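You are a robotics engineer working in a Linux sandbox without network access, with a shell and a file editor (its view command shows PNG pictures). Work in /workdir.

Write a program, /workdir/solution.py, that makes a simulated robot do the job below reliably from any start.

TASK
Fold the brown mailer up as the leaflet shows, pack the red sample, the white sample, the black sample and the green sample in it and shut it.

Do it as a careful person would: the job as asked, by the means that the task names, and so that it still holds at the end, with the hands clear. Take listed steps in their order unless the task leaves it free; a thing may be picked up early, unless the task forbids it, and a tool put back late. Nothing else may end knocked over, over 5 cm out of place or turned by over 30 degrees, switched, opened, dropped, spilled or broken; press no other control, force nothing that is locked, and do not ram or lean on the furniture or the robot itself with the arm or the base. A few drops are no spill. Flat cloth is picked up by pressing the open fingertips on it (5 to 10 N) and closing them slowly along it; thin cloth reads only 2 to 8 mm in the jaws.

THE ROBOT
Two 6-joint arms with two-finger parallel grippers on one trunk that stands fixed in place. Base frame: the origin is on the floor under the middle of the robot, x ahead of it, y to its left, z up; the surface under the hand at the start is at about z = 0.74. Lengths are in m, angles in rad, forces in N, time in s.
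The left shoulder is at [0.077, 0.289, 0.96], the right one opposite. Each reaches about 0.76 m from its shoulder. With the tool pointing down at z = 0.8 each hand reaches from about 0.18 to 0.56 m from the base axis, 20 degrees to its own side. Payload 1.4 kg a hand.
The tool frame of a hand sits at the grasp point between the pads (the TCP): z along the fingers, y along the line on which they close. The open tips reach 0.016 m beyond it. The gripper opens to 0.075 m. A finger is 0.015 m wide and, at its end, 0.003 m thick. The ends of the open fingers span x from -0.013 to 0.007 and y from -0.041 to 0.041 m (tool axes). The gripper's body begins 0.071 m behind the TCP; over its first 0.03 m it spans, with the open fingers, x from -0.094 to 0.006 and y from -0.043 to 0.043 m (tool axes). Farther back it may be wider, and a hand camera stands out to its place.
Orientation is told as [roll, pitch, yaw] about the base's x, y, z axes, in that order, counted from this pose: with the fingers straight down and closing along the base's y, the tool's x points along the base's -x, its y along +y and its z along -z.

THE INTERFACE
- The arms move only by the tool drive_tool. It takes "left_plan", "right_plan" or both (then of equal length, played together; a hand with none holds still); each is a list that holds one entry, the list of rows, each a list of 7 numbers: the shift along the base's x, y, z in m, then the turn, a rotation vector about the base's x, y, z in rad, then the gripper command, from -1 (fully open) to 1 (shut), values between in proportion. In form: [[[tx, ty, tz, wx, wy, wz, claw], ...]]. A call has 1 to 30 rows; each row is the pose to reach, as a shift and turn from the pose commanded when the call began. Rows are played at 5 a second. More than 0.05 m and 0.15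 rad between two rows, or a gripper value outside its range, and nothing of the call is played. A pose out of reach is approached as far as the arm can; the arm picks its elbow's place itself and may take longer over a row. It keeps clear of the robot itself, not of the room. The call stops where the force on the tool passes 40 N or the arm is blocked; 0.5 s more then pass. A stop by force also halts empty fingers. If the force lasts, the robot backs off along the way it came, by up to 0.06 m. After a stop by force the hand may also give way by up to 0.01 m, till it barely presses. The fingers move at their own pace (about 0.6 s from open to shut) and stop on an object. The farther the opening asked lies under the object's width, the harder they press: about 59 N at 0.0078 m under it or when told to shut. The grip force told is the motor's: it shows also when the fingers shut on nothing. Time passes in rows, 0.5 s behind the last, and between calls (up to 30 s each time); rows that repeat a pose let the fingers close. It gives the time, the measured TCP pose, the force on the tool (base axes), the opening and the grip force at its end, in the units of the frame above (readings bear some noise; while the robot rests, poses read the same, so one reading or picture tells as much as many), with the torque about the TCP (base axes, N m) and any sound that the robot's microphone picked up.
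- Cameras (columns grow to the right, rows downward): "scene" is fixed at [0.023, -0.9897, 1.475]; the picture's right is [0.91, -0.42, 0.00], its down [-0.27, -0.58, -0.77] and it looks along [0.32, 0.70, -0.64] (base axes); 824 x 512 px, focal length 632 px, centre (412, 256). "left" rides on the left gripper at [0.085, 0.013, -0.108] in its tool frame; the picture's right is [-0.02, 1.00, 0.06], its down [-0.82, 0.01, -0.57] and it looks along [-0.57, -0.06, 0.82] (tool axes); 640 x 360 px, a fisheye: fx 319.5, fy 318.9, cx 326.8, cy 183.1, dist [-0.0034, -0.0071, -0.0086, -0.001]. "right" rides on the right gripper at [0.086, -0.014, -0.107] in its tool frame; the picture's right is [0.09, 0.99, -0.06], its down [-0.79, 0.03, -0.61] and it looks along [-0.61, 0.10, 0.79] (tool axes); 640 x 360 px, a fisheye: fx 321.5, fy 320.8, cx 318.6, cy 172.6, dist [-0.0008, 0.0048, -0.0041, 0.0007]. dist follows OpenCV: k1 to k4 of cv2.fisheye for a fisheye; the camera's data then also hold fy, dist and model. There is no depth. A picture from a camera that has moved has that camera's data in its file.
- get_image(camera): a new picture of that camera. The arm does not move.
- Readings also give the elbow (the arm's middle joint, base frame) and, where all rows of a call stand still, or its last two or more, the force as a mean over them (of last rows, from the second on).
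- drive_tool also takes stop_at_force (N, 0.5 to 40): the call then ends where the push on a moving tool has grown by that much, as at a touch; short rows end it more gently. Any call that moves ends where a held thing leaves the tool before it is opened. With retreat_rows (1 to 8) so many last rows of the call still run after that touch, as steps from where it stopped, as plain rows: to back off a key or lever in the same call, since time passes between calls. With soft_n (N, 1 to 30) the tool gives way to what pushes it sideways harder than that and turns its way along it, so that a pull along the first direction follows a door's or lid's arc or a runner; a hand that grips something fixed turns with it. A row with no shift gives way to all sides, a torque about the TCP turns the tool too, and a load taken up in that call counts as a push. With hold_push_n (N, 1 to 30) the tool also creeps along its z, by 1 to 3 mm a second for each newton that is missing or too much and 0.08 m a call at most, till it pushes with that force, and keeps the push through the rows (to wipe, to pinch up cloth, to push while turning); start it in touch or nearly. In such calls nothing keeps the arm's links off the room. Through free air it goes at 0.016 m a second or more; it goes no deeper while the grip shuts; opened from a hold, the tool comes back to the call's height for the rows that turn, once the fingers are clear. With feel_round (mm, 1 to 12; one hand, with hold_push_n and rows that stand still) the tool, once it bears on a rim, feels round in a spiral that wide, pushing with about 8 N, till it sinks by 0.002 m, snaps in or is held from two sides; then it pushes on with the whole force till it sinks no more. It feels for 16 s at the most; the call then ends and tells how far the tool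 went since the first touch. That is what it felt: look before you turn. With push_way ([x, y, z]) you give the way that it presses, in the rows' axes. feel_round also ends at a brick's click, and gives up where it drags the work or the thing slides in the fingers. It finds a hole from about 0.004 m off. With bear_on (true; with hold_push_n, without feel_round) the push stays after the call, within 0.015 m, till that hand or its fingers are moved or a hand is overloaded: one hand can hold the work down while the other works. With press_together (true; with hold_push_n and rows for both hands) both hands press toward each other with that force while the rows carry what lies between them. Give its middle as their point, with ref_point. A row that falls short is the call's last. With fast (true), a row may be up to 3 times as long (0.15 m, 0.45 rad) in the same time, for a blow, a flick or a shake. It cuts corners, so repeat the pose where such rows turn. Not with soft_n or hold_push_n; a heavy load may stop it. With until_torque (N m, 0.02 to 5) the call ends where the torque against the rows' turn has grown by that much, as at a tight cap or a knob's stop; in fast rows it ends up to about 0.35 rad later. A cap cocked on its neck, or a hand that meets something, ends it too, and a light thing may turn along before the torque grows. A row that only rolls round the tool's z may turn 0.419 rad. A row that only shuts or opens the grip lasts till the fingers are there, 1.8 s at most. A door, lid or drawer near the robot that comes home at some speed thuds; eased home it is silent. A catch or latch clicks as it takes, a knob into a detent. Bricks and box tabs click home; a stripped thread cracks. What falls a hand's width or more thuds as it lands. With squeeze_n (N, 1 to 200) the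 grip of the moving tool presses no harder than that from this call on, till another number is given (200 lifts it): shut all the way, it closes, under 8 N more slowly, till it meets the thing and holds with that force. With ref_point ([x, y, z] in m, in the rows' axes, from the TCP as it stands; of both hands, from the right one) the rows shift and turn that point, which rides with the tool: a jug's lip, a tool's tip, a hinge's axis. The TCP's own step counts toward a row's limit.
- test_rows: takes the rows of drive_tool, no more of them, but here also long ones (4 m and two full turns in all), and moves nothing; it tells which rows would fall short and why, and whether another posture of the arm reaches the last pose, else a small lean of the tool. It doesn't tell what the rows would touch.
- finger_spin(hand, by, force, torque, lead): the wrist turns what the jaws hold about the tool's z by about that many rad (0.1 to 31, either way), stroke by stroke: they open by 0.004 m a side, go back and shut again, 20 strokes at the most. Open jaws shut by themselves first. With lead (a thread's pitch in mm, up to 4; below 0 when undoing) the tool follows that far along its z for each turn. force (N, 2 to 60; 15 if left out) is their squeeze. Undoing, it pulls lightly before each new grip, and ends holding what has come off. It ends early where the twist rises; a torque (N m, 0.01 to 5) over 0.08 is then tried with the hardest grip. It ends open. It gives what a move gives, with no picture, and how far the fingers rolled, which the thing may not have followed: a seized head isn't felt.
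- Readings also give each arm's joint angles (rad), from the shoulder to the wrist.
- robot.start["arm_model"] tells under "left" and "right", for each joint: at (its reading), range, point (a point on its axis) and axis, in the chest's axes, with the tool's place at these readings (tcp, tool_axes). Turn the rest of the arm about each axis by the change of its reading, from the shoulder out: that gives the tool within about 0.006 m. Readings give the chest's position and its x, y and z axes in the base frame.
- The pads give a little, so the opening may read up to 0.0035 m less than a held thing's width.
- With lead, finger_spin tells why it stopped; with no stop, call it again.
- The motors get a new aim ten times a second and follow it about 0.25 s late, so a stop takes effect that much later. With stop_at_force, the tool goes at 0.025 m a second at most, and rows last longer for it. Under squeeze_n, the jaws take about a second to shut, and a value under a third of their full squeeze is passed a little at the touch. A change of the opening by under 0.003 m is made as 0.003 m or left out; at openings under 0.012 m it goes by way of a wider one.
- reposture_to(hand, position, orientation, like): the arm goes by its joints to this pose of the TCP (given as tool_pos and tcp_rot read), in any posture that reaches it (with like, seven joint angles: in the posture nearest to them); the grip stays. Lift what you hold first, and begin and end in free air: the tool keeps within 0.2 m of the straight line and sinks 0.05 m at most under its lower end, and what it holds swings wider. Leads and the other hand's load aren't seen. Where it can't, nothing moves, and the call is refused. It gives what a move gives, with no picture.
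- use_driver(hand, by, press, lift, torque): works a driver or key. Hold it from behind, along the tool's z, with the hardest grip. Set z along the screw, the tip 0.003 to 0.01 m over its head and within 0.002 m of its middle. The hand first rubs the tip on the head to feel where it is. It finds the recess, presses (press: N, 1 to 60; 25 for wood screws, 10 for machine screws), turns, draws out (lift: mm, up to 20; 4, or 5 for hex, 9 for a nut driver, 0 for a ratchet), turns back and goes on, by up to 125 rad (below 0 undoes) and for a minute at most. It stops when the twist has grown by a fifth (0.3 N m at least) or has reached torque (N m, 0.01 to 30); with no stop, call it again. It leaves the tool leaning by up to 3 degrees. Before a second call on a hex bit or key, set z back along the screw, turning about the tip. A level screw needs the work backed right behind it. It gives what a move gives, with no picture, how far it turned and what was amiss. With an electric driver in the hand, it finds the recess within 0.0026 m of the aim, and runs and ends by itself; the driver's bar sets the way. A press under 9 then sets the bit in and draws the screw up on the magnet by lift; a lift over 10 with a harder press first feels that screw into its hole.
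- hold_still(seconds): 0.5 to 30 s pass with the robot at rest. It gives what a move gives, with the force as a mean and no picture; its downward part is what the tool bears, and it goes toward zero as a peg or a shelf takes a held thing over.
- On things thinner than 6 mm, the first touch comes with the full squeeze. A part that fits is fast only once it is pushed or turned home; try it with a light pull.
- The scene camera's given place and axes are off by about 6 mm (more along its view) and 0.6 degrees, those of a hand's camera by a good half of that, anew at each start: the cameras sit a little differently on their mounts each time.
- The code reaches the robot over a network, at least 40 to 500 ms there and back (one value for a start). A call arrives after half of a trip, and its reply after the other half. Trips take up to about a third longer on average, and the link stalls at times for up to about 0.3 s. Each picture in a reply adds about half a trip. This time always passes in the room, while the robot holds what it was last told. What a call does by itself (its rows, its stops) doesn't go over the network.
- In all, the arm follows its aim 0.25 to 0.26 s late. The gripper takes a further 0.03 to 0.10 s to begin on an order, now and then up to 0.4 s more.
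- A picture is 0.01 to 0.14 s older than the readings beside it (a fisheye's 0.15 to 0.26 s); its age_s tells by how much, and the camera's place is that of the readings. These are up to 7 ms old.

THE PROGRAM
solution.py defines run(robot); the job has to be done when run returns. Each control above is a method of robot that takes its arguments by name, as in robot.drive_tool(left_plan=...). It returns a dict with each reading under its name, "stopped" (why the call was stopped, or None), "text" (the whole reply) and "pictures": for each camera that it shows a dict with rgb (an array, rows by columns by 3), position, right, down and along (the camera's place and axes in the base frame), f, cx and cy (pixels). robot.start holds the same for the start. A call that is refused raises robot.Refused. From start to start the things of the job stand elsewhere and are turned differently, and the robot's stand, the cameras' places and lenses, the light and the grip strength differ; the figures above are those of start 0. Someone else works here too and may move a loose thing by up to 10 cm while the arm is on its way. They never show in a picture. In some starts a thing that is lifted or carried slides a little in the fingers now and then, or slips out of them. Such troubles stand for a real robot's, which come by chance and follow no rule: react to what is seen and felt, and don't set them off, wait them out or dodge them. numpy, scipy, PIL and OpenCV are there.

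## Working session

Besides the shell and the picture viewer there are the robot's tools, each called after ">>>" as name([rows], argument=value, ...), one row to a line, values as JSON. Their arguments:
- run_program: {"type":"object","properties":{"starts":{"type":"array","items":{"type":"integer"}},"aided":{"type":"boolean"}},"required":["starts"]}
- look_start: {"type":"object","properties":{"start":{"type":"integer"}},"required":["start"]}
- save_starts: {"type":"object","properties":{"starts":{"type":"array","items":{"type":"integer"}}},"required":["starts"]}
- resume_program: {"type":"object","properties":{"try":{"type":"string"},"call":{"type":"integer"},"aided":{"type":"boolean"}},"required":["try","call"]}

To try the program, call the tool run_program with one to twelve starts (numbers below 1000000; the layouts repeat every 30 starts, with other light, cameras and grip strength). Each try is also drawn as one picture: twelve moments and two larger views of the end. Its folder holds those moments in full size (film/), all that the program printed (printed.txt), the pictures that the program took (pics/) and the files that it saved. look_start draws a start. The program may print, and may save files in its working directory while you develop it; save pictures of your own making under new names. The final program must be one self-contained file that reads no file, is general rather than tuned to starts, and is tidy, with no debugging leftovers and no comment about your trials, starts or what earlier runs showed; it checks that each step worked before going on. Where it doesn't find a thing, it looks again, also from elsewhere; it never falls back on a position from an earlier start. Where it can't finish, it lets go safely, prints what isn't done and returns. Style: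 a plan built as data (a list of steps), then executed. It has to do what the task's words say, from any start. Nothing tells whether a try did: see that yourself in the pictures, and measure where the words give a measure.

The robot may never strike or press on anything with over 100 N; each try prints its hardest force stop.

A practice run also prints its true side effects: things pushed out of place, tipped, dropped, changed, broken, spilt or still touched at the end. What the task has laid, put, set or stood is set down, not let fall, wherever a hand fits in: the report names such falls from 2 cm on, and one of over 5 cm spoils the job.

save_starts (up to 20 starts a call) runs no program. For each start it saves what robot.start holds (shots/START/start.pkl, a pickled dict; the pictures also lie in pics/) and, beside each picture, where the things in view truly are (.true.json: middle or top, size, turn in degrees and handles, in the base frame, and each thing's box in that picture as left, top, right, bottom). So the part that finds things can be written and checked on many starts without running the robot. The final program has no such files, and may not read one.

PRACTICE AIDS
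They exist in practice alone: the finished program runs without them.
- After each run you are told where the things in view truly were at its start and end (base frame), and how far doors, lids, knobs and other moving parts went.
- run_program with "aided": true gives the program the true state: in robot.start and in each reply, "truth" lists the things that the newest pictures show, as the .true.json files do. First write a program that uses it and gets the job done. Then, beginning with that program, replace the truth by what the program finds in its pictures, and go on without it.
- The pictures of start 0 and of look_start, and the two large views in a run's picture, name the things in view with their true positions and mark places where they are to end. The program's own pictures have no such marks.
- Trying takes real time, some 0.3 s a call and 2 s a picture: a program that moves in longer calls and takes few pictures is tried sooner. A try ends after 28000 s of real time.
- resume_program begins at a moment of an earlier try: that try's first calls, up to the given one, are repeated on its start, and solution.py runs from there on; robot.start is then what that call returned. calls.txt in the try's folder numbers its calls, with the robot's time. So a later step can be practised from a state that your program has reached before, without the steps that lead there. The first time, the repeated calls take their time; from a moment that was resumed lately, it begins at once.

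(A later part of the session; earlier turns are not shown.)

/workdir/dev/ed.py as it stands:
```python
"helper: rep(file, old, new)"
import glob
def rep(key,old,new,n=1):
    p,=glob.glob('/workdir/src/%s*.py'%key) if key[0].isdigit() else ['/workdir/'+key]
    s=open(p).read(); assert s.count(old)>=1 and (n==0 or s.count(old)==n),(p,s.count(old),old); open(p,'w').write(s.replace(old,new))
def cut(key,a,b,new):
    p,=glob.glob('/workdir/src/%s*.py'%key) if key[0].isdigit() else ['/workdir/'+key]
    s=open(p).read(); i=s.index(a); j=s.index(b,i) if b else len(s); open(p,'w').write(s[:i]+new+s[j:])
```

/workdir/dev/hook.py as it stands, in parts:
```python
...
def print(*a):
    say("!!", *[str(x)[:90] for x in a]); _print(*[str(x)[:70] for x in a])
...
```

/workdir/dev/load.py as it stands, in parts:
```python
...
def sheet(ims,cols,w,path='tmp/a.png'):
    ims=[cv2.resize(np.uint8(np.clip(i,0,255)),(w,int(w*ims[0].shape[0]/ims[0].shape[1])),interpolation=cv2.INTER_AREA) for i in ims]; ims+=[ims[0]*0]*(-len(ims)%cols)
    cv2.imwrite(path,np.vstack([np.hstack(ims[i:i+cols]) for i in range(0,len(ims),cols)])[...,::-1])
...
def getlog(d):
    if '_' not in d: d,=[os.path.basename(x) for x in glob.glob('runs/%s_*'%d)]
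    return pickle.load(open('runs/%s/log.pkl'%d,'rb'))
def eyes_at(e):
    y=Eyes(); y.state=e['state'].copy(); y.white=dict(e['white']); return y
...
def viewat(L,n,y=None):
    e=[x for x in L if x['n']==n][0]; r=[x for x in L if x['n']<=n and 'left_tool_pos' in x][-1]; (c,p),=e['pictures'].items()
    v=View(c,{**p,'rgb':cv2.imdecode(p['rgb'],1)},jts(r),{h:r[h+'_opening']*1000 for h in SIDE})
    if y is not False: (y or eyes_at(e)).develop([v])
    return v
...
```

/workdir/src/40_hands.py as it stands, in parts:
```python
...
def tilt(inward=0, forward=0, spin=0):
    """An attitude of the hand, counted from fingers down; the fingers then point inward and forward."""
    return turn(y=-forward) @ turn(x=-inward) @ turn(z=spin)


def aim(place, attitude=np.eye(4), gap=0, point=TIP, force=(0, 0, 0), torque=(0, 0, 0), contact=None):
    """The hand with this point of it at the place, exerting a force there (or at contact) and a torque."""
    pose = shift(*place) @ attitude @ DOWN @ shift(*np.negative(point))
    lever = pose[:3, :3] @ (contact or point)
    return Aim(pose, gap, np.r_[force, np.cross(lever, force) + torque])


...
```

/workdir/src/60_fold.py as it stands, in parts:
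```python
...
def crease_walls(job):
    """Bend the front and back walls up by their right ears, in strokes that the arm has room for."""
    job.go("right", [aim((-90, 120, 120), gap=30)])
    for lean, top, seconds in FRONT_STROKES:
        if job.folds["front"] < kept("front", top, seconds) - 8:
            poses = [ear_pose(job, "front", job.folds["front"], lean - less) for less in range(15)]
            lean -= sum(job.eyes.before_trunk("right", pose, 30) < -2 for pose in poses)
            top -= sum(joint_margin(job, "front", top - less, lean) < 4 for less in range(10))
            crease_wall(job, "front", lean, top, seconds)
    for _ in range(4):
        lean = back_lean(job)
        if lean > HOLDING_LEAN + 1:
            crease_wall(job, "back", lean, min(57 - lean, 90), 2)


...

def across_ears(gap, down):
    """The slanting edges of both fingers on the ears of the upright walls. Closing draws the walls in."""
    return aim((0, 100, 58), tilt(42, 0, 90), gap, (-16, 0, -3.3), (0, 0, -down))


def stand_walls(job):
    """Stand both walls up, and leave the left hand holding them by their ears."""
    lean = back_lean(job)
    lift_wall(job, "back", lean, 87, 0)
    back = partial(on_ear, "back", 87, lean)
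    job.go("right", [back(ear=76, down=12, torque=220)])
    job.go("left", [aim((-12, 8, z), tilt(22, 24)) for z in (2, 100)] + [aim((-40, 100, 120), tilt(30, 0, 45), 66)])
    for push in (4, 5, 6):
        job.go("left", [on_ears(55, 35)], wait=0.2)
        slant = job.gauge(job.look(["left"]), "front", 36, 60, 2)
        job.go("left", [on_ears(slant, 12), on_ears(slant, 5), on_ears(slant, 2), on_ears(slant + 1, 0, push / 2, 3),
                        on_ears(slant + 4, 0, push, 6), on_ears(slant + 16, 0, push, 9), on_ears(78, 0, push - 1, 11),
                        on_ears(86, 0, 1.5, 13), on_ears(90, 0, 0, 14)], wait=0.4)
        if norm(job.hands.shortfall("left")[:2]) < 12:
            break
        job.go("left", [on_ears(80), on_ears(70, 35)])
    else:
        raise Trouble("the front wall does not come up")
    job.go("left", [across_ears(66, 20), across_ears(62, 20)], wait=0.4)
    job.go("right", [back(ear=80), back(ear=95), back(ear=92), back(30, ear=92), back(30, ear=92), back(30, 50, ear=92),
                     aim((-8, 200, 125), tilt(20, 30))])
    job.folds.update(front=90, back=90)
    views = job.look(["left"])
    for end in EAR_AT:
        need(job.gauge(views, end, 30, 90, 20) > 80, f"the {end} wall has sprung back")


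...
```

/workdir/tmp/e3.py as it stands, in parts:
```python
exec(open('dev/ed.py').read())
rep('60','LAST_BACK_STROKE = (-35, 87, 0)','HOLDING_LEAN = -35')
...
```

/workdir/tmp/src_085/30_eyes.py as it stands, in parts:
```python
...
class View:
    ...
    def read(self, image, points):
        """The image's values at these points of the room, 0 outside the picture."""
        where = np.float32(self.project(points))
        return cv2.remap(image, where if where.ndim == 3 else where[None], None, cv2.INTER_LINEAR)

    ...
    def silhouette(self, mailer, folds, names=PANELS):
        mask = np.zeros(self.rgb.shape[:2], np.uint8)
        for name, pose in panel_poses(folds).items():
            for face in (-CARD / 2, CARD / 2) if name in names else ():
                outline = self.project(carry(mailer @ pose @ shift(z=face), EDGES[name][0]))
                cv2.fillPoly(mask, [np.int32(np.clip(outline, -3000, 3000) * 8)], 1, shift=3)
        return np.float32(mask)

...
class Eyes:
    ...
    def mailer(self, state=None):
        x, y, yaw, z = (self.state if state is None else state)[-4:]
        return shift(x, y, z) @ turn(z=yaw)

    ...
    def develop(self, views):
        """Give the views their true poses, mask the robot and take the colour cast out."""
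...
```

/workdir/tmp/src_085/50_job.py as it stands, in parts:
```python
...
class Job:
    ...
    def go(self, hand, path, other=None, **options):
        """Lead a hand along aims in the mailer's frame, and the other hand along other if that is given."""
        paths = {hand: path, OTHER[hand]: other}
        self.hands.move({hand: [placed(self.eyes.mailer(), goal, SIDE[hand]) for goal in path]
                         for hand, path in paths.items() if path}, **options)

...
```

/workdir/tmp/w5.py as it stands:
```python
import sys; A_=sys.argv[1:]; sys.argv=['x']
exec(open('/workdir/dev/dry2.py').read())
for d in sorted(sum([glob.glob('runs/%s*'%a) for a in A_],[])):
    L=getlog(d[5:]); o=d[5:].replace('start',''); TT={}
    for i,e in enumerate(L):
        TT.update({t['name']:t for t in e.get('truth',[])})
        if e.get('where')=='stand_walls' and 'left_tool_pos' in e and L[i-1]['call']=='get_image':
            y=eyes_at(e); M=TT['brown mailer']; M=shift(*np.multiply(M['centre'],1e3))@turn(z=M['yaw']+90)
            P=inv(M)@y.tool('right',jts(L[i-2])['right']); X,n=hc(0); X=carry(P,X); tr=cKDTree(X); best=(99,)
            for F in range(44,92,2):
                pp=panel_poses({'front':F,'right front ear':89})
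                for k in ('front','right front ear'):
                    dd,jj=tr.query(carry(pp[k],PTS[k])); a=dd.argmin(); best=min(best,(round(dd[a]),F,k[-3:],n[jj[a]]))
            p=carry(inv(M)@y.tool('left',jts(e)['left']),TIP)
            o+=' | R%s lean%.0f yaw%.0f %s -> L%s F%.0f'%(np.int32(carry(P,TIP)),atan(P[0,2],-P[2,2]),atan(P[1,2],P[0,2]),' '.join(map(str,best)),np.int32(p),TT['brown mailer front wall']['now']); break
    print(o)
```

View /workdir/tmp/b.png

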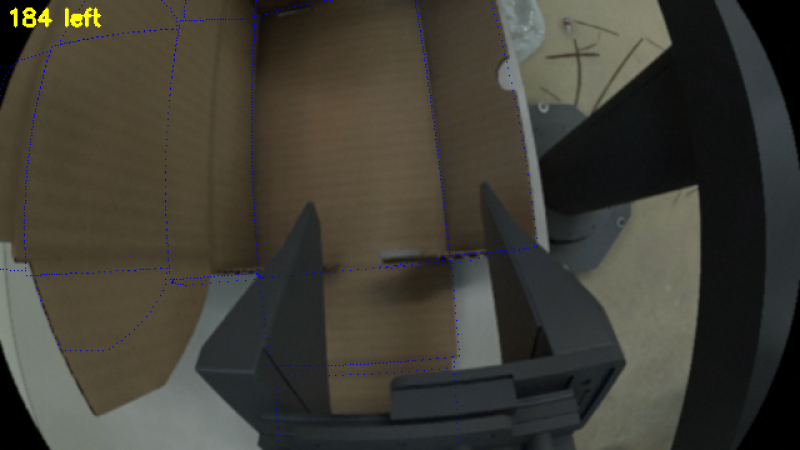

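```bash
cd /workdir && cat dev/load.py; cat > tmp/g1.py <<'EOF'
exec(open('/workdir/dev/load.py').read())
L=getlog('087'); n=184
e=[x for x in L if x['n']==n][0]; y=eyes_at(e); v=viewat(L,n,y); y.develop([v]); f=e['folds']; print(f['front'],f['back'])
S={a:v.silhouette(y.mailer(),{**f,'front':a}) for a in range(36,61,4)}
print({a:round(np.vdot(s-S[44],v.card)) for a,s in S.items()})
im=np.uint8(np.dstack([127+127*v.card]*3)); im[S[44]>S[60]]//=np.uint8([2,2,1]); im[S[44]<S[60]]//=np.uint8([1,2,2]); cv2.imwrite('tmp/a.png',im)
EOF
python tmp/g1.py
```

```text
import sys,glob,pickle,time,os
os.chdir('/workdir')
for f in sorted(glob.glob('/workdir/src/[0-9]*.py')): exec(compile(open(f).read(),f,'exec'))
np.set_printoptions(precision=1,suppress=True,linewidth=200)
def readpose(d,h):
    r,p,y=np.degrees(d[h+'_tcp_rot']); return shift(*np.multiply(d[h+'_tool_pos'],1000))@turn(z=y)@turn(y=p)@turn(x=r)@DOWN
def oldviews(path):
    L=pickle.load(open(path+'/log.pkl','rb')); V=[]; T={}
    for d in L:
        for t in d.get('truth',[]): T[t['name']]=t
        if d['tag']=='pic':
            for c,p in d['pictures'].items(): V.append(View(c,p,{h:joints_for(h,readpose(d,h))[0] for h in SIDE},{h:d[h+'_opening']*1000 for h in SIDE}))
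    return V,T
def sheet(ims,cols,w,path='tmp/a.png'):
    ims=[cv2.resize(np.uint8(np.clip(i,0,255)),(w,int(w*ims[0].shape[0]/ims[0].shape[1])),interpolation=cv2.INTER_AREA) for i in ims]; ims+=[ims[0]*0]*(-len(ims)%cols)
    cv2.imwrite(path,np.vstack([np.hstack(ims[i:i+cols]) for i in range(0,len(ims),cols)])[...,::-1])
SURV=(1,2,4,7,9,12,15,16,19,20,24,25)
def surveyed(s):
    V,T=oldviews(f'runs/049_start{s}'); e=Eyes(); e.state,e.doubt,sl=pickle.load(open(f'tmp/s{s}.pkl','rb'))
    for v,x in zip(V,sl): v.slack=x
    e.develop(V); return V,T,e
def getlog(d):
    if '_' not in d: d,=[os.path.basename(x) for x in glob.glob('runs/%s_*'%d)]
    return pickle.load(open('runs/%s/log.pkl'%d,'rb'))
def eyes_at(e):
    y=Eyes(); y.state=e['state'].copy(); y.white=dict(e['white']); return y
def jts(e): return {h:joints_for(h,readpose(e,h))[0] for h in SIDE}
def viewat(L,n,y=None):
    e=[x for x in L if x['n']==n][0]; r=[x for x in L if x['n']<=n and 'left_tool_pos' in x][-1]; (c,p),=e['pictures'].items()
    v=View(c,{**p,'rgb':cv2.imdecode(p['rgb'],1)},jts(r),{h:r[h+'_opening']*1000 for h in SIDE})
    if y is not False: (y or eyes_at(e)).develop([v])
    return v
def truthat(L,n):
    T={}
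    for e in L:
        if e['n']<=n:
            for t in e.get('truth',[]): T[t['name']]=t
    return T
def jobat(d,n):
    if '_' not in d: d,=[os.path.basename(x) for x in glob.glob('runs/%s_*'%d)]
    dd,e,h,t=pickle.loads(pickle.load(open('runs/%s/states.pkl'%d,'rb'))[n][1]); j=Job.__new__(Job); vars(j).update(dd); j.eyes=Eyes(); vars(j.eyes).update(e)
    j.hands=Hands.__new__(Hands); h['aims']={k:Aim(*v) for k,v in h['aims'].items()}; vars(j.hands).update(h); j.hands.eyes=j.eyes
    if t: j.table=Table.__new__(Table); vars(j.table).update(t); j.table.distances=np.float64(j.table.distances)
    return j
44.1 29.437640159999994
{36: -784, 40: -405, 44: 0, 48: -50, 52: -536, 56: -1091, 60: -1810}
```

View /workdir/tmp/a.png

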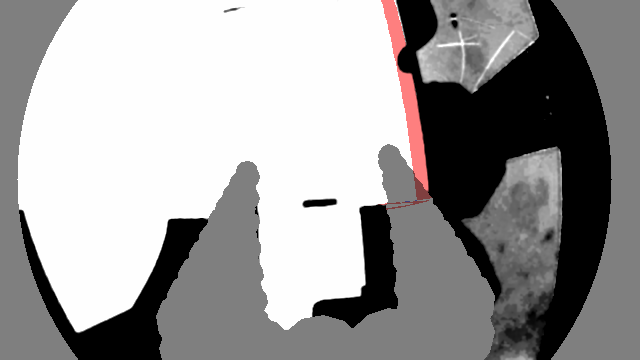

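```bash
cd /workdir && python tmp/w5.py 087; cat dev/shape.py | head -40; dev/pics 087 184-196 raw; ls runs/087*/film | head -20; grep -n "" runs/087*/calls.txt | sed -n 183,188p | cut -c1-100
```

```text
087_46 | R[  41 -104   35] lean66 yaw19 0 52 ear rail -> L[-47  66  56] F48
import numpy as np
from scipy.spatial import ConvexHull
from kin import *
def box(lo,hi): return np.array([[x,y,z] for x in (lo[0],hi[0]) for y in (lo[1],hi[1]) for z in (lo[2],hi[2])],float)
def cyl(a,b,r,n=10):
    a,b=np.array(a,float),np.array(b,float); d=(b-a)/np.linalg.norm(b-a); u=np.cross(d,[.3,.5,.81]); u/=np.linalg.norm(u); v=np.cross(d,u)
    ring=np.array([r*(np.cos(t)*u+np.sin(t)*v) for t in np.arange(n)*2*np.pi/n]); return np.r_[a+ring,b+ring]
PROF=[(7,16),(-2,16),(-13,0),(-33,-22),(-55,-39),(-75,-47),(-93,-50),(-94,-72)]
def hand(g):
    parts={}
    for s in (1,-1):
        for i in range(len(PROF)-2):
            V=[]
            for x,z in PROF[i+1:i+3]:
                t=3+(16-z)*0.2
                V+=[[xx,s*(g/2+tt),z] for xx in (x,7) for tt in (0,t)]
            parts['f%d%+d'%(i,s)]=np.array(V,float)
    parts['rail']=box((-94,-48,-85),(6,48,-71)); parts['cyl']=cyl((-44,0,-85),(-44,0,-196),29)
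    parts['stalk']=box((-20,-10,-130),(80,10,-116)); parts['cam']=box((73,-26,-135),(100,26,-100))
    return parts
def arm(h,p,R,g):
    q,m=ik(h,p,R); _,_,P,Ax=fk(h,q,True); parts={k:p+V/1000@R.T for k,V in hand(g*1000).items()}
    parts['j5']=cyl(P[4]-Ax[4]*.03,P[4]-Ax[4]*.092,.031)
    parts['j4']=cyl(P[3]-Ax[3]*.035,P[3]+Ax[3]*.035,.031)
    parts['fore']=cyl(P[2],P[3],.035); parts['upper']=cyl(P[1],P[2],.035)
    return parts
def cloud(V,step=.006):
    H=ConvexHull(V); out=[]
    for s in H.simplices:
        a,b,c=V[s]; n=int(max(np.linalg.norm(b-a),np.linalg.norm(c-a),np.linalg.norm(c-b))/step)+1
        i,j=np.meshgrid(np.arange(n+1),np.arange(n+1)); k=i+j<=n
        out.append(a+np.outer(i[k]/n,b-a)+np.outer(j[k]/n,c-a))
    X=np.vstack(out); _,k=np.unique(np.round(X/step*1.5).astype(int),axis=0,return_index=True); return X[k]
00_0s.png
01_27s.png
02_63s.png
03_90s.png
04_115s.png
05_146s.png
06_201s.png
07_260s.png
08_324s.png
09_408s.png
10_531s.png
11_570s.png
183:183 410.5 s drive_tool
184:184 410.8 s get_image
185:185 413.9 s drive_tool
186:186 415.7 s drive_tool
187:187 416.9 s drive_tool
188:188 417.1 s get_image
```

```bash
cd /workdir && python - <<'EOF'
exec(open('dev/ed.py').read())
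rep('60','min(57 - lean, 90), 2)','min(62 - lean, 86), 3)')
EOF
python dev/dry2.py 398,73,6 384,65,2 390,0,0 378,-20,-4 steps=10-12 | grep -v "LID" | cut -c1-150; dev/build from=085_start46:149 last=11
```

```text
== 398,73,6 159s 50 calls
== 384,65,2 148s 47 calls
== 390,0,0 137s 44 calls
== 378,-20,-4 137s 44 calls
  BODY stand_walls:154<lock_first_s:233 6 right cam
resume runs/085_start46 149 step 10
```

>>> resume_program(try="085_start46", call=149, aided=true)

```text
start 46: the program ran to its end; ended at 498 s after 75 calls; force stops 1, the hardest at 40 N; side effects: none; picture: runs/088_start46/film.png
truly, at the start (base frame, m): brown mailer middle [0.371, 0.135, 0.747], turned -84.0 degrees; red sample middle [0.418, 0.43, 0.754], turned 26.0 degrees; brown mailer inside top [0.375, 0.135, 0.748], turned -84.0 degrees; white sample middle [0.504, -0.138, 0.754], turned -66.0 degrees; black sample middle [0.584, 0.415, 0.754], turned -100.0 degrees; green sample middle [0.38, -0.239, 0.754], turned 178.0 degrees; brown mailer left outer wall middle [0.357, 0.269, 0.747], turned to 0.0 degrees (shut 90.0, open 0.0); brown mailer right front ear middle [0.291, -0.003, 0.747], turned to -0.0 degrees (shut 90.0, open 0.0); brown mailer left front ear middle [0.264, 0.253, 0.747], turned to -0.0 degrees (shut 90.0, open 0.0); brown mailer left wall top middle [0.353, 0.304, 0.747], turned to 0.0 degrees (shut 90.0, open 0.0); brown mailer front wall middle [0.276, 0.125, 0.747], turned to 0.0 degrees (shut 90.0, open 0.0); brown mailer left inner wall middle [0.35, 0.338, 0.747], turned to 0.0 degrees (shut 90.0, open 0.0); brown mailer right outer wall middle [0.385, 0.001, 0.747], turned to 0.0 degrees (shut 90.0, open 0.0); brown mailer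 right wall top middle [0.389, -0.034, 0.747], turned to 0.0 degrees (shut 90.0, open 0.0); brown mailer left back ear middle [0.451, 0.273, 0.747], turned to 0.0 degrees (shut 90.0, open 0.0); brown mailer right inner wall middle [0.393, -0.068, 0.747], turned to 0.0 degrees (shut 90.0, open 0.0)
truly, at the end (base frame, m): brown mailer middle [0.401, 0.083, 0.747], turned -82.0 degrees; red sample middle [0.476, 0.42, 0.754], turned 26.0 degrees; brown mailer inside top [0.405, 0.084, 0.748], turned -82.0 degrees; white sample middle [0.532, -0.183, 0.754], turned -66.0 degrees; black sample middle [0.584, 0.415, 0.754], turned -100.0 degrees; green sample middle [0.371, -0.311, 0.754], turned -135.0 degrees; brown mailer left front ear middle [0.328, 0.173, 0.788], turned to 90.2 degrees (shut 90.0, open 0.0); brown mailer left inner wall middle [0.372, 0.282, 0.761], turned to 7.4 degrees (shut 90.0, open 0.0); brown mailer left wall top middle [0.376, 0.251, 0.748], turned to 16.1 degrees (shut 90.0, open 0.0); brown mailer left outer wall middle [0.381, 0.217, 0.747], turned to 0.0 degrees (shut 90.0, open 0.0); glue bottle middle [0.383, -0.425, 0.833], turned -26.0 degrees; brown mailer left back ear middle [0.449, 0.191, 0.789], turned to 89.8 degrees (shut 90.0, open 0.0); brown mailer front wall middle [0.319, 0.071, 0.772], turned to 53.4 degrees (shut 90.0, open 0.0); brown mailer right inner wall middle [0.421, -0.055, 0.832], turned to 13.2 degrees (shut 90.0, open 0.0); brown mailer left lid wing middle [0.534, 0.219, 0.838], turned to 0.0 degrees (shut 90.0, open 0.0); brown mailer right wall top middle [0.422, -0.06, 0.798], turned to 38.9 degrees (shut 90.0, open 0.0)
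truly, parts that move: brown mailer left outer wall turns from 90 (shut) to 0 (open) degrees: 0 at the start, 0 to 0.3 on the way, 0 at the end; brown mailer right front ear turns from 90 (shut) to 0 (open) degrees: -0 at the start, -0 to 97.8 on the way, 90.1 at the end; brown mailer left front ear turns from 90 (shut) to 0 (open) degrees: -0 at the start, -0 to 96.2 on the way, 90.2 at the end; brown mailer left wall top turns from 90 (shut) to 0 (open) degrees: 0 at the start, 0 to 16.1 on the way, 16.1 at the end; brown mailer front wall turns from 90 (shut) to 0 (open) degrees: 0 at the start, 0 to 92.1 on the way, 53.4 at the end; brown mailer left inner wall turns from 90 (shut) to 0 (open) degrees: 0 at the start, 0 to 7.4 on the way, 7.4 at the end; brown mailer right outer wall turns from 90 (shut) to 0 (open) degrees: 0 at the start, 0 to 88.4 on the way, 49 at the end; brown mailer right wall top turns from 90 (shut) to 0 (open) degrees: 0 at the start, 0 to 73.2 on the way, 38.9 at the end
stand the walls up and lock the right side: stopped in row 6 (right ha
stand the walls up and lock the right side: the right side has sprung 
stand the walls up and lock the right side: the right side has sprung 
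stand the walls up and lock the right side: the right side has sprung 
Not done: stand the walls up and lock the right side; lock the left side
```

```bash
cd /workdir && dev/o 088; dev/tr 088 166 196
```

```text
19:57
== 088_start46
   #190 stopped in row 6 (right hand): the force on the tool passed its limit at 40 N (t
!! stand the walls up and lock the right side: stopped in row 6 (right hand): the force on th
!! stand the walls up and lock the right side: the right side has sprung back half rolled
!! stand the walls up and lock the right side: the right side has sprung back half rolled
!! stand the walls up and lock the right side: the right side has sprung back half rolled
#224 498s 10 stand the walls u
#224 498s 10 stand the walls up and l | [403  84   8 747] err[1.8 0.8 0.3 0.1] F53 B47 lfe90 lbe90 lT16 lI7 rfe90 rbe90 rO49 rT39 rI13

166 crease_wa L -16,9,2 g0 F0,2,17 R -63,-101,66 g30  | rfe87 F44
167 lift_wall R 115,-102,25 g2  |
168 lift_wall R 81,-105,49 g2  | rbe76 B46
169 crease_wa R 90,-102,57 g30 F6,3,-2  | rbe88 B16
170 lift_wall R 108,-102,36 g2  |
171 lift_wall R 66,-105,52 g2  | rbe76 B65
172 crease_wa R 83,-103,66 g30 F5,3,-1  | rbe87 B28
173 lift_wall R 91,-102,40 g2  |
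174 lift_wall R 50,-106,42 g2  | rbe75 B78
175 crease_wa R 76,-104,67 g30 F4,2,0  | rbe87 B36
176 lift_wall R 85,-101,45 g2  |
177 lift_wall R 42,-107,41 g2  | rbe75 B87
178 crease_wa R 73,-103,70 g30  | rbe88 B42
179 lift_wall R 81,-102,45 g2  |
180 lift_wall R 40,-107,38 g2 F4,2,0  | rbe74 B91
181 stand_wal L -16,9,2 g0 F0,-1,14 R 37,-107,35 g2 F0,0,10  |
182 stand_wal L -39,100,120 g66  |
183 stand_wal L -40,75,93 g66  |
185 stand_wal L 2,73,59 g66 F0,-1,15  | lfe96
186 stand_wal L 1,74,58 g63 F-1,-1,21  |
187 stand_wal R -5,-203,124 g0  | F92
189 roll_side R -5,-95,71 g72  | rT70 rI27 rO81 rbe90 rW-3
190 roll_side L 5,68,68 g62 R 19,-94,70 g36 stopped in row 6 (right hand): the force on the tool passed its limit  | M(405,74,747,9,0) rT73 lfe91
191 start_afr  |
192 start_afr R 19,-93,73 g36  | rT70
193 let_go L 5,67,69 g75 R 20,-94,73 g66  | M(405,79,747,10,0) rT66 rO88 rfe98 rbe98
194 let_go L 5,147,144 g75  | F78 B78
195 let_go R -54,-88,149 g66  | M(401,83,747,8,0) rI13 rfe90 rT39 rO49
196 visit L -114,211,183 g75  | F53 rbe90 B47
```

```bash
cd /workdir && cat src/20_mailer.py | sed -n 1,50p; cat > tmp/w7.py <<'EOF'
import sys; A_=sys.argv[1:]
exec(open('/workdir/dev/load.py').read())
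for d in sorted(sum([glob.glob('runs/%s*'%a) for a in A_],[])):
    L=getlog(d[5:]); TT={}; age={}
    for i,e in enumerate(L):
        for t in e.get('truth',[]): TT[t['name']]=t; age[t['name']]=e['n']
        if e.get('where')=='roll_side' and L[i-1].get('where')!='roll_side' and e['folds']['right outer']<80:
            print(d[5:],e['n'],' '.join('%s %.1f(%d)'%(k,TT['brown mailer '+n]['now'],e['n']-age['brown mailer '+n]) for k,n in (('F','front wall'),('B','back wall'),('L','lid'),('W','right lid wing'),('O','right outer wall'),('T','right wall top'),('be','right back ear'))),'g%.1f'%(e['left_opening']*1e3))
EOF
python tmp/w7.py 085 087 088; dev/pics 088 188-188 raw
```

```text
# ---------------------------------------------------------------- the mailer and the samples

CARD = 3
SAMPLE = np.array([62, 42, 18])
COLOURS = ("red", "white", "black", "green")
Panel = namedtuple("Panel", "parent hinge outward corners")


def cut_blank():
    """The panels of the flat blank. Each hangs on its parent by a crease through the point hinge."""
    def whole(half):
        return half + [(x, -y) for x, y in reversed(half)]

    panels = {
        "floor": Panel(None, None, None, whole([(-64, 103.2), (64, 103.2)])),
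        "front": Panel("floor", (-64, 0), (-1, 0), whole([(-126.4, 100), (-64, 100)])),
        "back": Panel("floor", (64, 0), (1, 0), whole([(64, 100), (127.2, 100)])),
        "lid": Panel("back", (127.2, 0), (1, 0), whole([(127.2, 92), (251.5, 92)])),
        "flap": Panel("lid", (251.5, 0), (1, 0), whole([(251.5, 88), (293, 87), (303, 83), (308, 72)])),
    }
    for hand, side in SIDE.items():
        for name, parent, corners in (
                ("front ear", "front", [(-124.5, 100), (-121.5, 133), (-110, 159.7), (-67, 159.7), (-66, 100)]),
                ("back ear", "back", [(66, 100), (67, 159.7), (110, 159.7), (121.5, 133), (124.5, 100)]),
                ("outer", "floor", [(-64.5, 103.2), (-64.5, 166.2), (64.5, 166.2), (64.5, 103.2)]),
                ("top", f"{hand} outer", [(-60.5, 166.2), (-60.5, 173.1), (60.5, 173.1), (60.5, 166.2)]),
                ("inner", f"{hand} top", [(-60.5, 173.1), (-58.5, 233.2), (-45, 233.2), (-45, 236.1), (-22, 236.1),
                                          (-22, 233.2), (22, 233.2), (22, 236.1), (45, 236.1), (45, 233.2),
                                          (58.5, 233.2), (60.5, 173.1)]),
                ("wing", "lid", [(129, 92), (131, 103), (138.5, 114), (148, 124), (163, 135), (182, 145.7),
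                                 (226.5, 145.7), (244, 92)])):
            panels[f"{hand} {name}"] = Panel(parent, (0, side * corners[0][1]), (0, side),
                                             [(x, side * y) for x, y in corners])
    return panels


def trace(corners):
    """Points all round a panel, the way its edge runs at each, and their distance from a corner."""
    rows = []
    for a, b in zip(np.array(corners), np.roll(corners, -1, 0)):
        length = norm(b - a)
        for along in np.linspace(0, length, int(length / 5) + 1, endpoint=False):
            rows.append([*(a + (b - a) * along / length), 0, *((b - a) / length), 0, min(along, length - along)])
    rows = np.array(rows)
    return rows[:, :3], rows[:, 3:6], rows[:, 6]


PANELS = cut_blank()
BODY = ["floor", "front", "back"] + [f"{hand} {part}" for hand in SIDE for part in ("outer", "top")]
EDGES = {name: trace(panel.corners) for name, panel in PANELS.items()}
085_start30 140 F 92.1(1) B 89.8(1) L 0.1(1) W 0.0(0) O 90.3(0) T 66.7(0) be 89.9(0) g62.1
085_start31 173 F 91.8(1) B 89.3(1) L -0.2(1) W 0.0(0) O 90.3(0) T 65.9(0) be 90.1(0) g61.4
085_start36 151 F 92.1(1) B 91.3(1) L 0.0(1) W -1.5(0) O 89.4(0) T 68.4(0) be 89.6(0) g62.1
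085_start36 157 F 91.3(0) B 91.3(7) L 0.0(7) W -1.5(6) O 90.0(0) T 69.4(0) be 89.6(0) g62.3
085_start36 161 F 91.3(0) B 91.3(11) L 0.0(11) W -1.5(10) O 90.0(0) T 69.1(0) be 89.6(0) g62.3
085_start36 168 F 91.3(0) B 91.3(18) L 0.0(18) W -1.5(17) O 90.0(0) T 69.2(0) be 89.6(0) g62.1
085_start43 157 F 90.6(1) B 83.9(1) L -0.2(1) W 0.0(0) O 90.3(0) T 68.7(0) be 90.0(0) g61.5
085_start44 178 F 92.1(1) B 89.2(1) L -0.0(1) W 0.0(0) O 89.3(0) T 69.6(0) be 89.6(0) g61.2
085_start45 174 F 92.1(1) B 92.1(1) L -1.4(1) W 0.0(0) O 0.3(0) T 41.7(0) be 92.6(0) g61.8
085_start45 179 F 92.1(1) B 92.1(6) L -1.4(6) W 0.0(5) O -0.0(0) T 41.5(0) be 92.2(0) g61.8
085_start45 210 F 91.3(1) B 90.4(1) L -1.0(1) W 0.0(0) O -0.2(0) T 41.6(0) be 89.7(0) g61.8
085_start45 214 F 91.1(1) B 90.4(5) L -1.0(5) W 0.0(4) O 0.0(0) T 41.5(0) be 90.3(0) g61.8
085_start45 221 F 91.7(1) B 90.4(12) L -1.0(12) W 0.0(11) O 0.0(0) T 41.5(0) be 91.6(0) g62.4
085_start45 246 F 92.1(1) B 90.3(1) L -0.8(1) W 0.0(0) O -0.5(0) T 41.6(0) be 89.7(0) g61.5
085_start45 251 F 92.0(1) B 90.3(6) L -0.8(6) W 0.0(5) O 0.1(0) T 41.4(0) be 91.2(0) g61.8
085_start46 212 F 90.6(1) B 89.4(1) L -0.6(1) W 0.0(0) O 90.4(0) T 68.0(0) be 90.1(0) g61.2
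085_start50 140 F 92.1(1) B 90.0(1) L 0.0(1) W 0.0(0) O 90.3(0) T 66.8(0) be 89.8(0) g61.9
085_start50 146 F 90.9(0) B 90.0(7) L 0.0(7) W 0.0(6) O 89.7(0) T 81.1(0) be 89.6(0) g62.1
085_start55 147 F 90.4(1) B 88.4(1) L 0.1(1) W 0.0(0) O 90.4(0) T 66.4(0) be 90.0(0) g61.7
085_start63 122 F 92.1(1) B 89.7(1) L 0.1(1) W 0.0(0) O 90.3(0) T 66.5(0) be 89.9(0) g61.9
085_start64 178 F 92.1(1) B 90.3(1) L -0.2(1) W 0.0(0) O 90.2(0) T 67.7(0) be 89.7(0) g62.0
085_start64 184 F 91.2(1) B 90.3(7) L -0.2(7) W 0.0(6) O 90.0(0) T 69.7(0) be 89.6(0) g62.0
085_start83 181 F 92.0(1) B 88.7(1) L -0.1(1) W 0.0(0) O 90.3(0) T 66.4(0) be 89.9(0) g61.7
087_start46 231 F 92.1(1) B 88.1(1) L -0.0(1) W 0.0(0) O 89.8(0) T 68.3(0) be 90.1(0) g61.9
088_start46 189 F 92.1(1) B 92.1(1) L -1.3(1) W -2.8(0) O 81.2(0) T 69.8(0) be 90.1(0) g63.0
```

```bash
cd /workdir && python - <<'EOF'
exec(open('dev/ed.py').read())
cut('60','def across_ears(','def stand_walls(','''def across_ears(gap, push=0):
    """The slanting edges of both fingers on the ears of the upright walls, which follow the gap by friction."""
    return aim((0, 100, 58), tilt(42, 0, 90), gap, (-16, 0, -3.3), (push, 0, -20))


''')
rep('60','[across_ears(66, 20), across_ears(62, 20)]','[across_ears(66), across_ears(60), across_ears(54)]')
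rep('60','''    job.folds.update(front=90, back=90)
''','''    job.go("left", [across_ears(54, 1.5), across_ears(61, 1.5)], wait=0.4)  # else the side would catch on the lid's wing
    job.folds.update(front=90, back=90)
''')
EOF
dev/build from=085_start46:149 last=11
```

```text
resume runs/085_start46 149 step 10
```

>>> resume_program(try="085_start46", call=149, aided=true)

```text
start 46: the program ran to its end; ended at 484 s after 62 calls; force stops 0; side effects: none; picture: runs/089_start46/film.png
truly, at the start (base frame, m): brown mailer middle [0.371, 0.135, 0.747], turned -84.0 degrees; red sample middle [0.418, 0.43, 0.754], turned 26.0 degrees; brown mailer inside top [0.375, 0.135, 0.748], turned -84.0 degrees; white sample middle [0.504, -0.138, 0.754], turned -66.0 degrees; black sample middle [0.584, 0.415, 0.754], turned -100.0 degrees; green sample middle [0.38, -0.239, 0.754], turned 178.0 degrees; brown mailer left outer wall middle [0.357, 0.269, 0.747], turned to 0.0 degrees (shut 90.0, open 0.0); brown mailer right front ear middle [0.291, -0.003, 0.747], turned to -0.0 degrees (shut 90.0, open 0.0); brown mailer left front ear middle [0.264, 0.253, 0.747], turned to -0.0 degrees (shut 90.0, open 0.0); brown mailer left wall top middle [0.353, 0.304, 0.747], turned to 0.0 degrees (shut 90.0, open 0.0); brown mailer front wall middle [0.276, 0.125, 0.747], turned to 0.0 degrees (shut 90.0, open 0.0); brown mailer left inner wall middle [0.35, 0.338, 0.747], turned to 0.0 degrees (shut 90.0, open 0.0); brown mailer right outer wall middle [0.385, 0.001, 0.747], turned to 0.0 degrees (shut 90.0, open 0.0); brown mailer right wall top middle [0.389, -0.034, 0.747], turned to 0.0 degrees (shut 90.0, open 0.0); brown mailer left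 back ear middle [0.451, 0.273, 0.747], turned to 0.0 degrees (shut 90.0, open 0.0); brown mailer right inner wall middle [0.393, -0.068, 0.747], turned to 0.0 degrees (shut 90.0, open 0.0)
truly, at the end (base frame, m): brown mailer middle [0.399, 0.072, 0.747], turned -84.0 degrees; red sample middle [0.476, 0.42, 0.754], turned 26.0 degrees; brown mailer inside top [0.403, 0.073, 0.748], turned -84.0 degrees; white sample middle [0.532, -0.183, 0.754], turned -66.0 degrees; black sample middle [0.584, 0.415, 0.754], turned -100.0 degrees; green sample middle [0.371, -0.311, 0.754], turned -135.0 degrees; brown mailer left wall top middle [0.388, 0.172, 0.81], turned to 87.8 degrees (shut 90.0, open 0.0); brown mailer right wall top middle [0.409, -0.027, 0.81], turned to 83.7 degrees (shut 90.0, open 0.0); brown mailer left lid wing middle [0.453, 0.194, 0.874], turned to -0.3 degrees (shut 90.0, open 0.0); brown mailer right lid wing middle [0.477, -0.036, 0.874], turned to 0.0 degrees (shut 90.0, open 0.0); brown mailer left outer wall middle [0.388, 0.175, 0.779], turned to 89.6 degrees (shut 90.0, open 0.0); brown mailer left inner wall middle [0.389, 0.168, 0.779], turned to 91.5 degrees (shut 90.0, open 0.0); brown mailer right outer wall middle [0.41, -0.031, 0.779], turned to 89.6 degrees (shut 90.0, open 0.0); brown mailer right inner wall middle [0.409, -0.024, 0.78], turned to 95.6 degrees (shut 90.0, open 0.0); brown mailer tuck flap middle [0.466, 0.079, 0.963], turned to -0.0 degrees (shut 90.0, open 0.0); brown mailer left back ear middle [0.424, 0.175, 0.778], turned to 89.6 degrees (shut 90.0, open 0.0)
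truly, parts that move: brown mailer left outer wall turns from 90 (shut) to 0 (open) degrees: 0 at the start, 0 to 90.4 on the way, 89.6 at the end; brown mailer right front ear turns from 90 (shut) to 0 (open) degrees: -0 at the start, -0 to 90.1 on the way, 89.6 at the end; brown mailer left front ear turns from 90 (shut) to 0 (open) degrees: -0 at the start, -0 to 95.4 on the way, 89.6 at the end; brown mailer left wall top turns from 90 (shut) to 0 (open) degrees: 0 at the start, 0 to 98.6 on the way, 87.8 at the end; brown mailer front wall turns from 90 (shut) to 0 (open) degrees: 0 at the start, 0 to 92.1 on the way, 89.3 at the end; brown mailer left inner wall turns from 90 (shut) to 0 (open) degrees: 0 at the start, 0 to 110 on the way, 91.5 at the end; brown mailer right outer wall turns from 90 (shut) to 0 (open) degrees: 0 at the start, 0 to 90.3 on the way, 89.6 at the end; brown mailer right wall top turns from 90 (shut) to 0 (open) degrees: 0 at the start, 0 to 97.9 on the way, 83.7 at the end
The mailer is folded, packed and shut.
```

```bash
cd /workdir && dev/o 089; dev/tr 089 180 216; python tmp/w7.py 089
```

```text
20:04
== 089_start46
!! The mailer is folded, packed and shut.
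#211 483s 11 lock the left side | [399  72   6 747] err[-0.2  0.1 -0.   0.1] lO90 lT88 lI92

180 lift_wall R 40,-107,38 g2  | rbe74 B92
181 stand_wal L -17,9,2 g0 F0,-1,14 R 37,-108,35 g2 F1,2,10  |
182 stand_wal L -38,99,121 g66  |
183 stand_wal L -39,74,94 g66  |
185 stand_wal L 5,73,59 g66 F-1,-2,14  | lfe95
186 stand_wal L 3,73,57 g55 F0,-1,20  |
187 stand_wal R -6,-202,124 g0  | F92
188 stand_wal L 4,73,59 g60 F-2,1,22  | B89
190 roll_side R -5,-88,68 g72  | rT72 rI24 rO85 rfe89 rbe90
191 roll_side R 13,-89,8 g34 F-1,0,11  | rI59 rO89 rT98
192 roll_side R 15,-101,10 g9 F-1,0,4  | rI106 rT74 lbe92
193 roll_side L 5,73,59 g60 F-3,0,18 R 15,-102,8 g10 F-4,-2,18 heard: click, click | rI100 rT80
194 leave_sid L 5,73,59 g60 F-3,1,21 R 22,-98,83 g30  | rT83 rI96
195 lock_firs L -22,180,120 g0 R 22,-97,83 g30  |
196 visit L -70,124,170 g75 R -67,-128,168 g74  | lfe90 F89
200 lock_seco R 21,-100,12 g9  |
201 lock_seco R 19,-101,9 g9 F-2,-1,18  |
202 roll_side L -6,94,66 g72 R 19,-100,9 g9 F-1,0,16  | lT72 lI23 lO90
203 roll_side L 14,91,8 g33 F-3,-2,12  | lI59 lT99
204 roll_side L 15,101,11 g9 F-2,1,9 R 19,-101,9 g9 F-1,-1,18  | lI110 lT70
205 roll_side L 14,102,8 g9 F-4,1,22 heard: click, click | lI96 lT85
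206 leave_sid L 24,97,86 g30  | lT88 lI92
207 leave_sid R 23,-98,83 g30  | M(399,72,747,6,0)
208 visit L -69,126,168 g74 R -66,-127,175 g74  |
089_start46 190 F 90.0(1) B 88.9(1) L -0.2(1) W 0.0(0) O 85.2(0) T 72.0(0) be 90.1(0) g60.2
```

```bash
cd /workdir && dev/o 085_start83 all | head -40; python - <<'EOF'
exec(open('/workdir/dev/load.py').read())
L=getlog('085_start83'); print([(e['n'],e['where'],*e['pictures']) for e in L if e['call']=='get_image' and (75<e['n']<121 or 193<e['n']<215)])
EOF
```

```text
20:04
[(78, 'look', 'left'), (79, 'look', 'scene'), (84, 'look', 'left'), (85, 'look', 'scene'), (92, 'look', 'left'), (93, 'look', 'scene'), (96, 'look', 'left'), (97, 'look', 'scene'), (102, 'look', 'left'), (103, 'look', 'scene'), (110, 'look', 'left'), (111, 'look', 'scene'), (114, 'look', 'left'), (115, 'look', 'scene'), (120, 'look', 'left'), (203, 'look', 'left'), (204, 'look', 'right'), (205, 'look', 'scene'), (212, 'look', 'left'), (213, 'look', 'right'), (214, 'look', 'scene')]ls: cannot access 'runs/085_start83_*': No such file or directory
```

```bash
cd /workdir && cat runs/085_start83/out.txt | cut -c1-170; cat > tmp/g2.py <<'EOF'
import sys; A_=sys.argv[1:]
exec(open('/workdir/dev/load.py').read())
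L=getlog(A_[0]); ims=[]
for n in map(int,A_[1:]):
    e=[x for x in L if x['n']==n][0]; y=eyes_at(e); v=viewat(L,n,y); print(n,v.camera,y.white[v.camera])
    ims+=[cv2.resize(v.rgb,(640,360)),cv2.resize(np.dstack([127+127*v.card]*3),(640,360))]
sheet(ims,2,560)
EOF
python tmp/g2.py 085_start83 102 103 203
```

```text
   spy white False None true [ 422.  150. -126.  740.]
   spy white True [ 172.2 -526.9  100.6] true [ 422.  150. -126.  740.]
#25 35s 0 find the mailer and the  | [ 413 -149   -4  734] err[0.4 0.1 0.5 0.5]
#36 56s 1 move samples out of the  | [ 413 -149   -4  734] err[0.4 0.1 0.5 0.5]
#57 87s 2 slide the mailer between | [389  27  -2 734] err[ 0.3 -0.3  0.2  0.5]
#75 111s 3 look at the mailer close | [389  27  -2 734] err[ 0.2 -0.   0.1  0.9]
   gauge left front ear 56 true 90.2
!! fold the left front ear: it does not look done
   gauge left front ear 64 true 90.2
#93 148s 4 fold the left front ear | [389  26  -2 734] err[-0.8  4.5 -0.8  0.9] lfe90
   gauge left back ear 56 true 89.9
!! fold the left back ear: it does not look done
   gauge left back ear 56 true 89.8
   gauge left back ear 64 true 95.0
#121 211s 5 fold the left back ear | [390  19  -1 734] err[ 0.1 -0.1 -0.2  0.9] lbe95
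   gauge left top 22 true 15.5
#127 223s 6 curl the left side | [390  19  -1 734] err[ 0.1 -0.1 -0.2  0.9] lT16 lI7
#138 248s 7 fold the right front ear | [390  19  -1 734] err[ 0.  -0.8 -0.2  0.9] rfe90
#144 266s 8 fold the right back ear | [390  19  -1 734] err[-1.  -0.8 -0.2  0.9] rbe90
   gauge right top 22 true 15.5
#150 278s 9 curl the right side | [390  19  -1 734] err[-1.  -0.8 -0.2  0.9] rT16 rI7
   #184 heard: click, click
#193 400s 10 stand the walls up and l | [391  19  -2 734] err[0.9 0.3 0.2 0.9] F90 rO90 rT94 rI86
   #199 heard: click, click
!! lock the left side: it does not look done
!! lock the left side: the left side has sprung back half rolled
!! lock the left side: the left side has sprung back half rolled
!! lock the left side: the left side has sprung back half rolled
#237 483s 11 lock the left side | [391  19  -2 734] err[ 0.3 -1.3  0.2  0.9] B89 lO90 lT81 lI98
!! Not done: lock the left side; press the left side square; set the box straight for packing; pack the
real 753s cpu 16s
102 left [258.8 258.8 258.5]
103 scene [215.5 212.5 199.9]
203 left [258.8 258.8 258.5]
```

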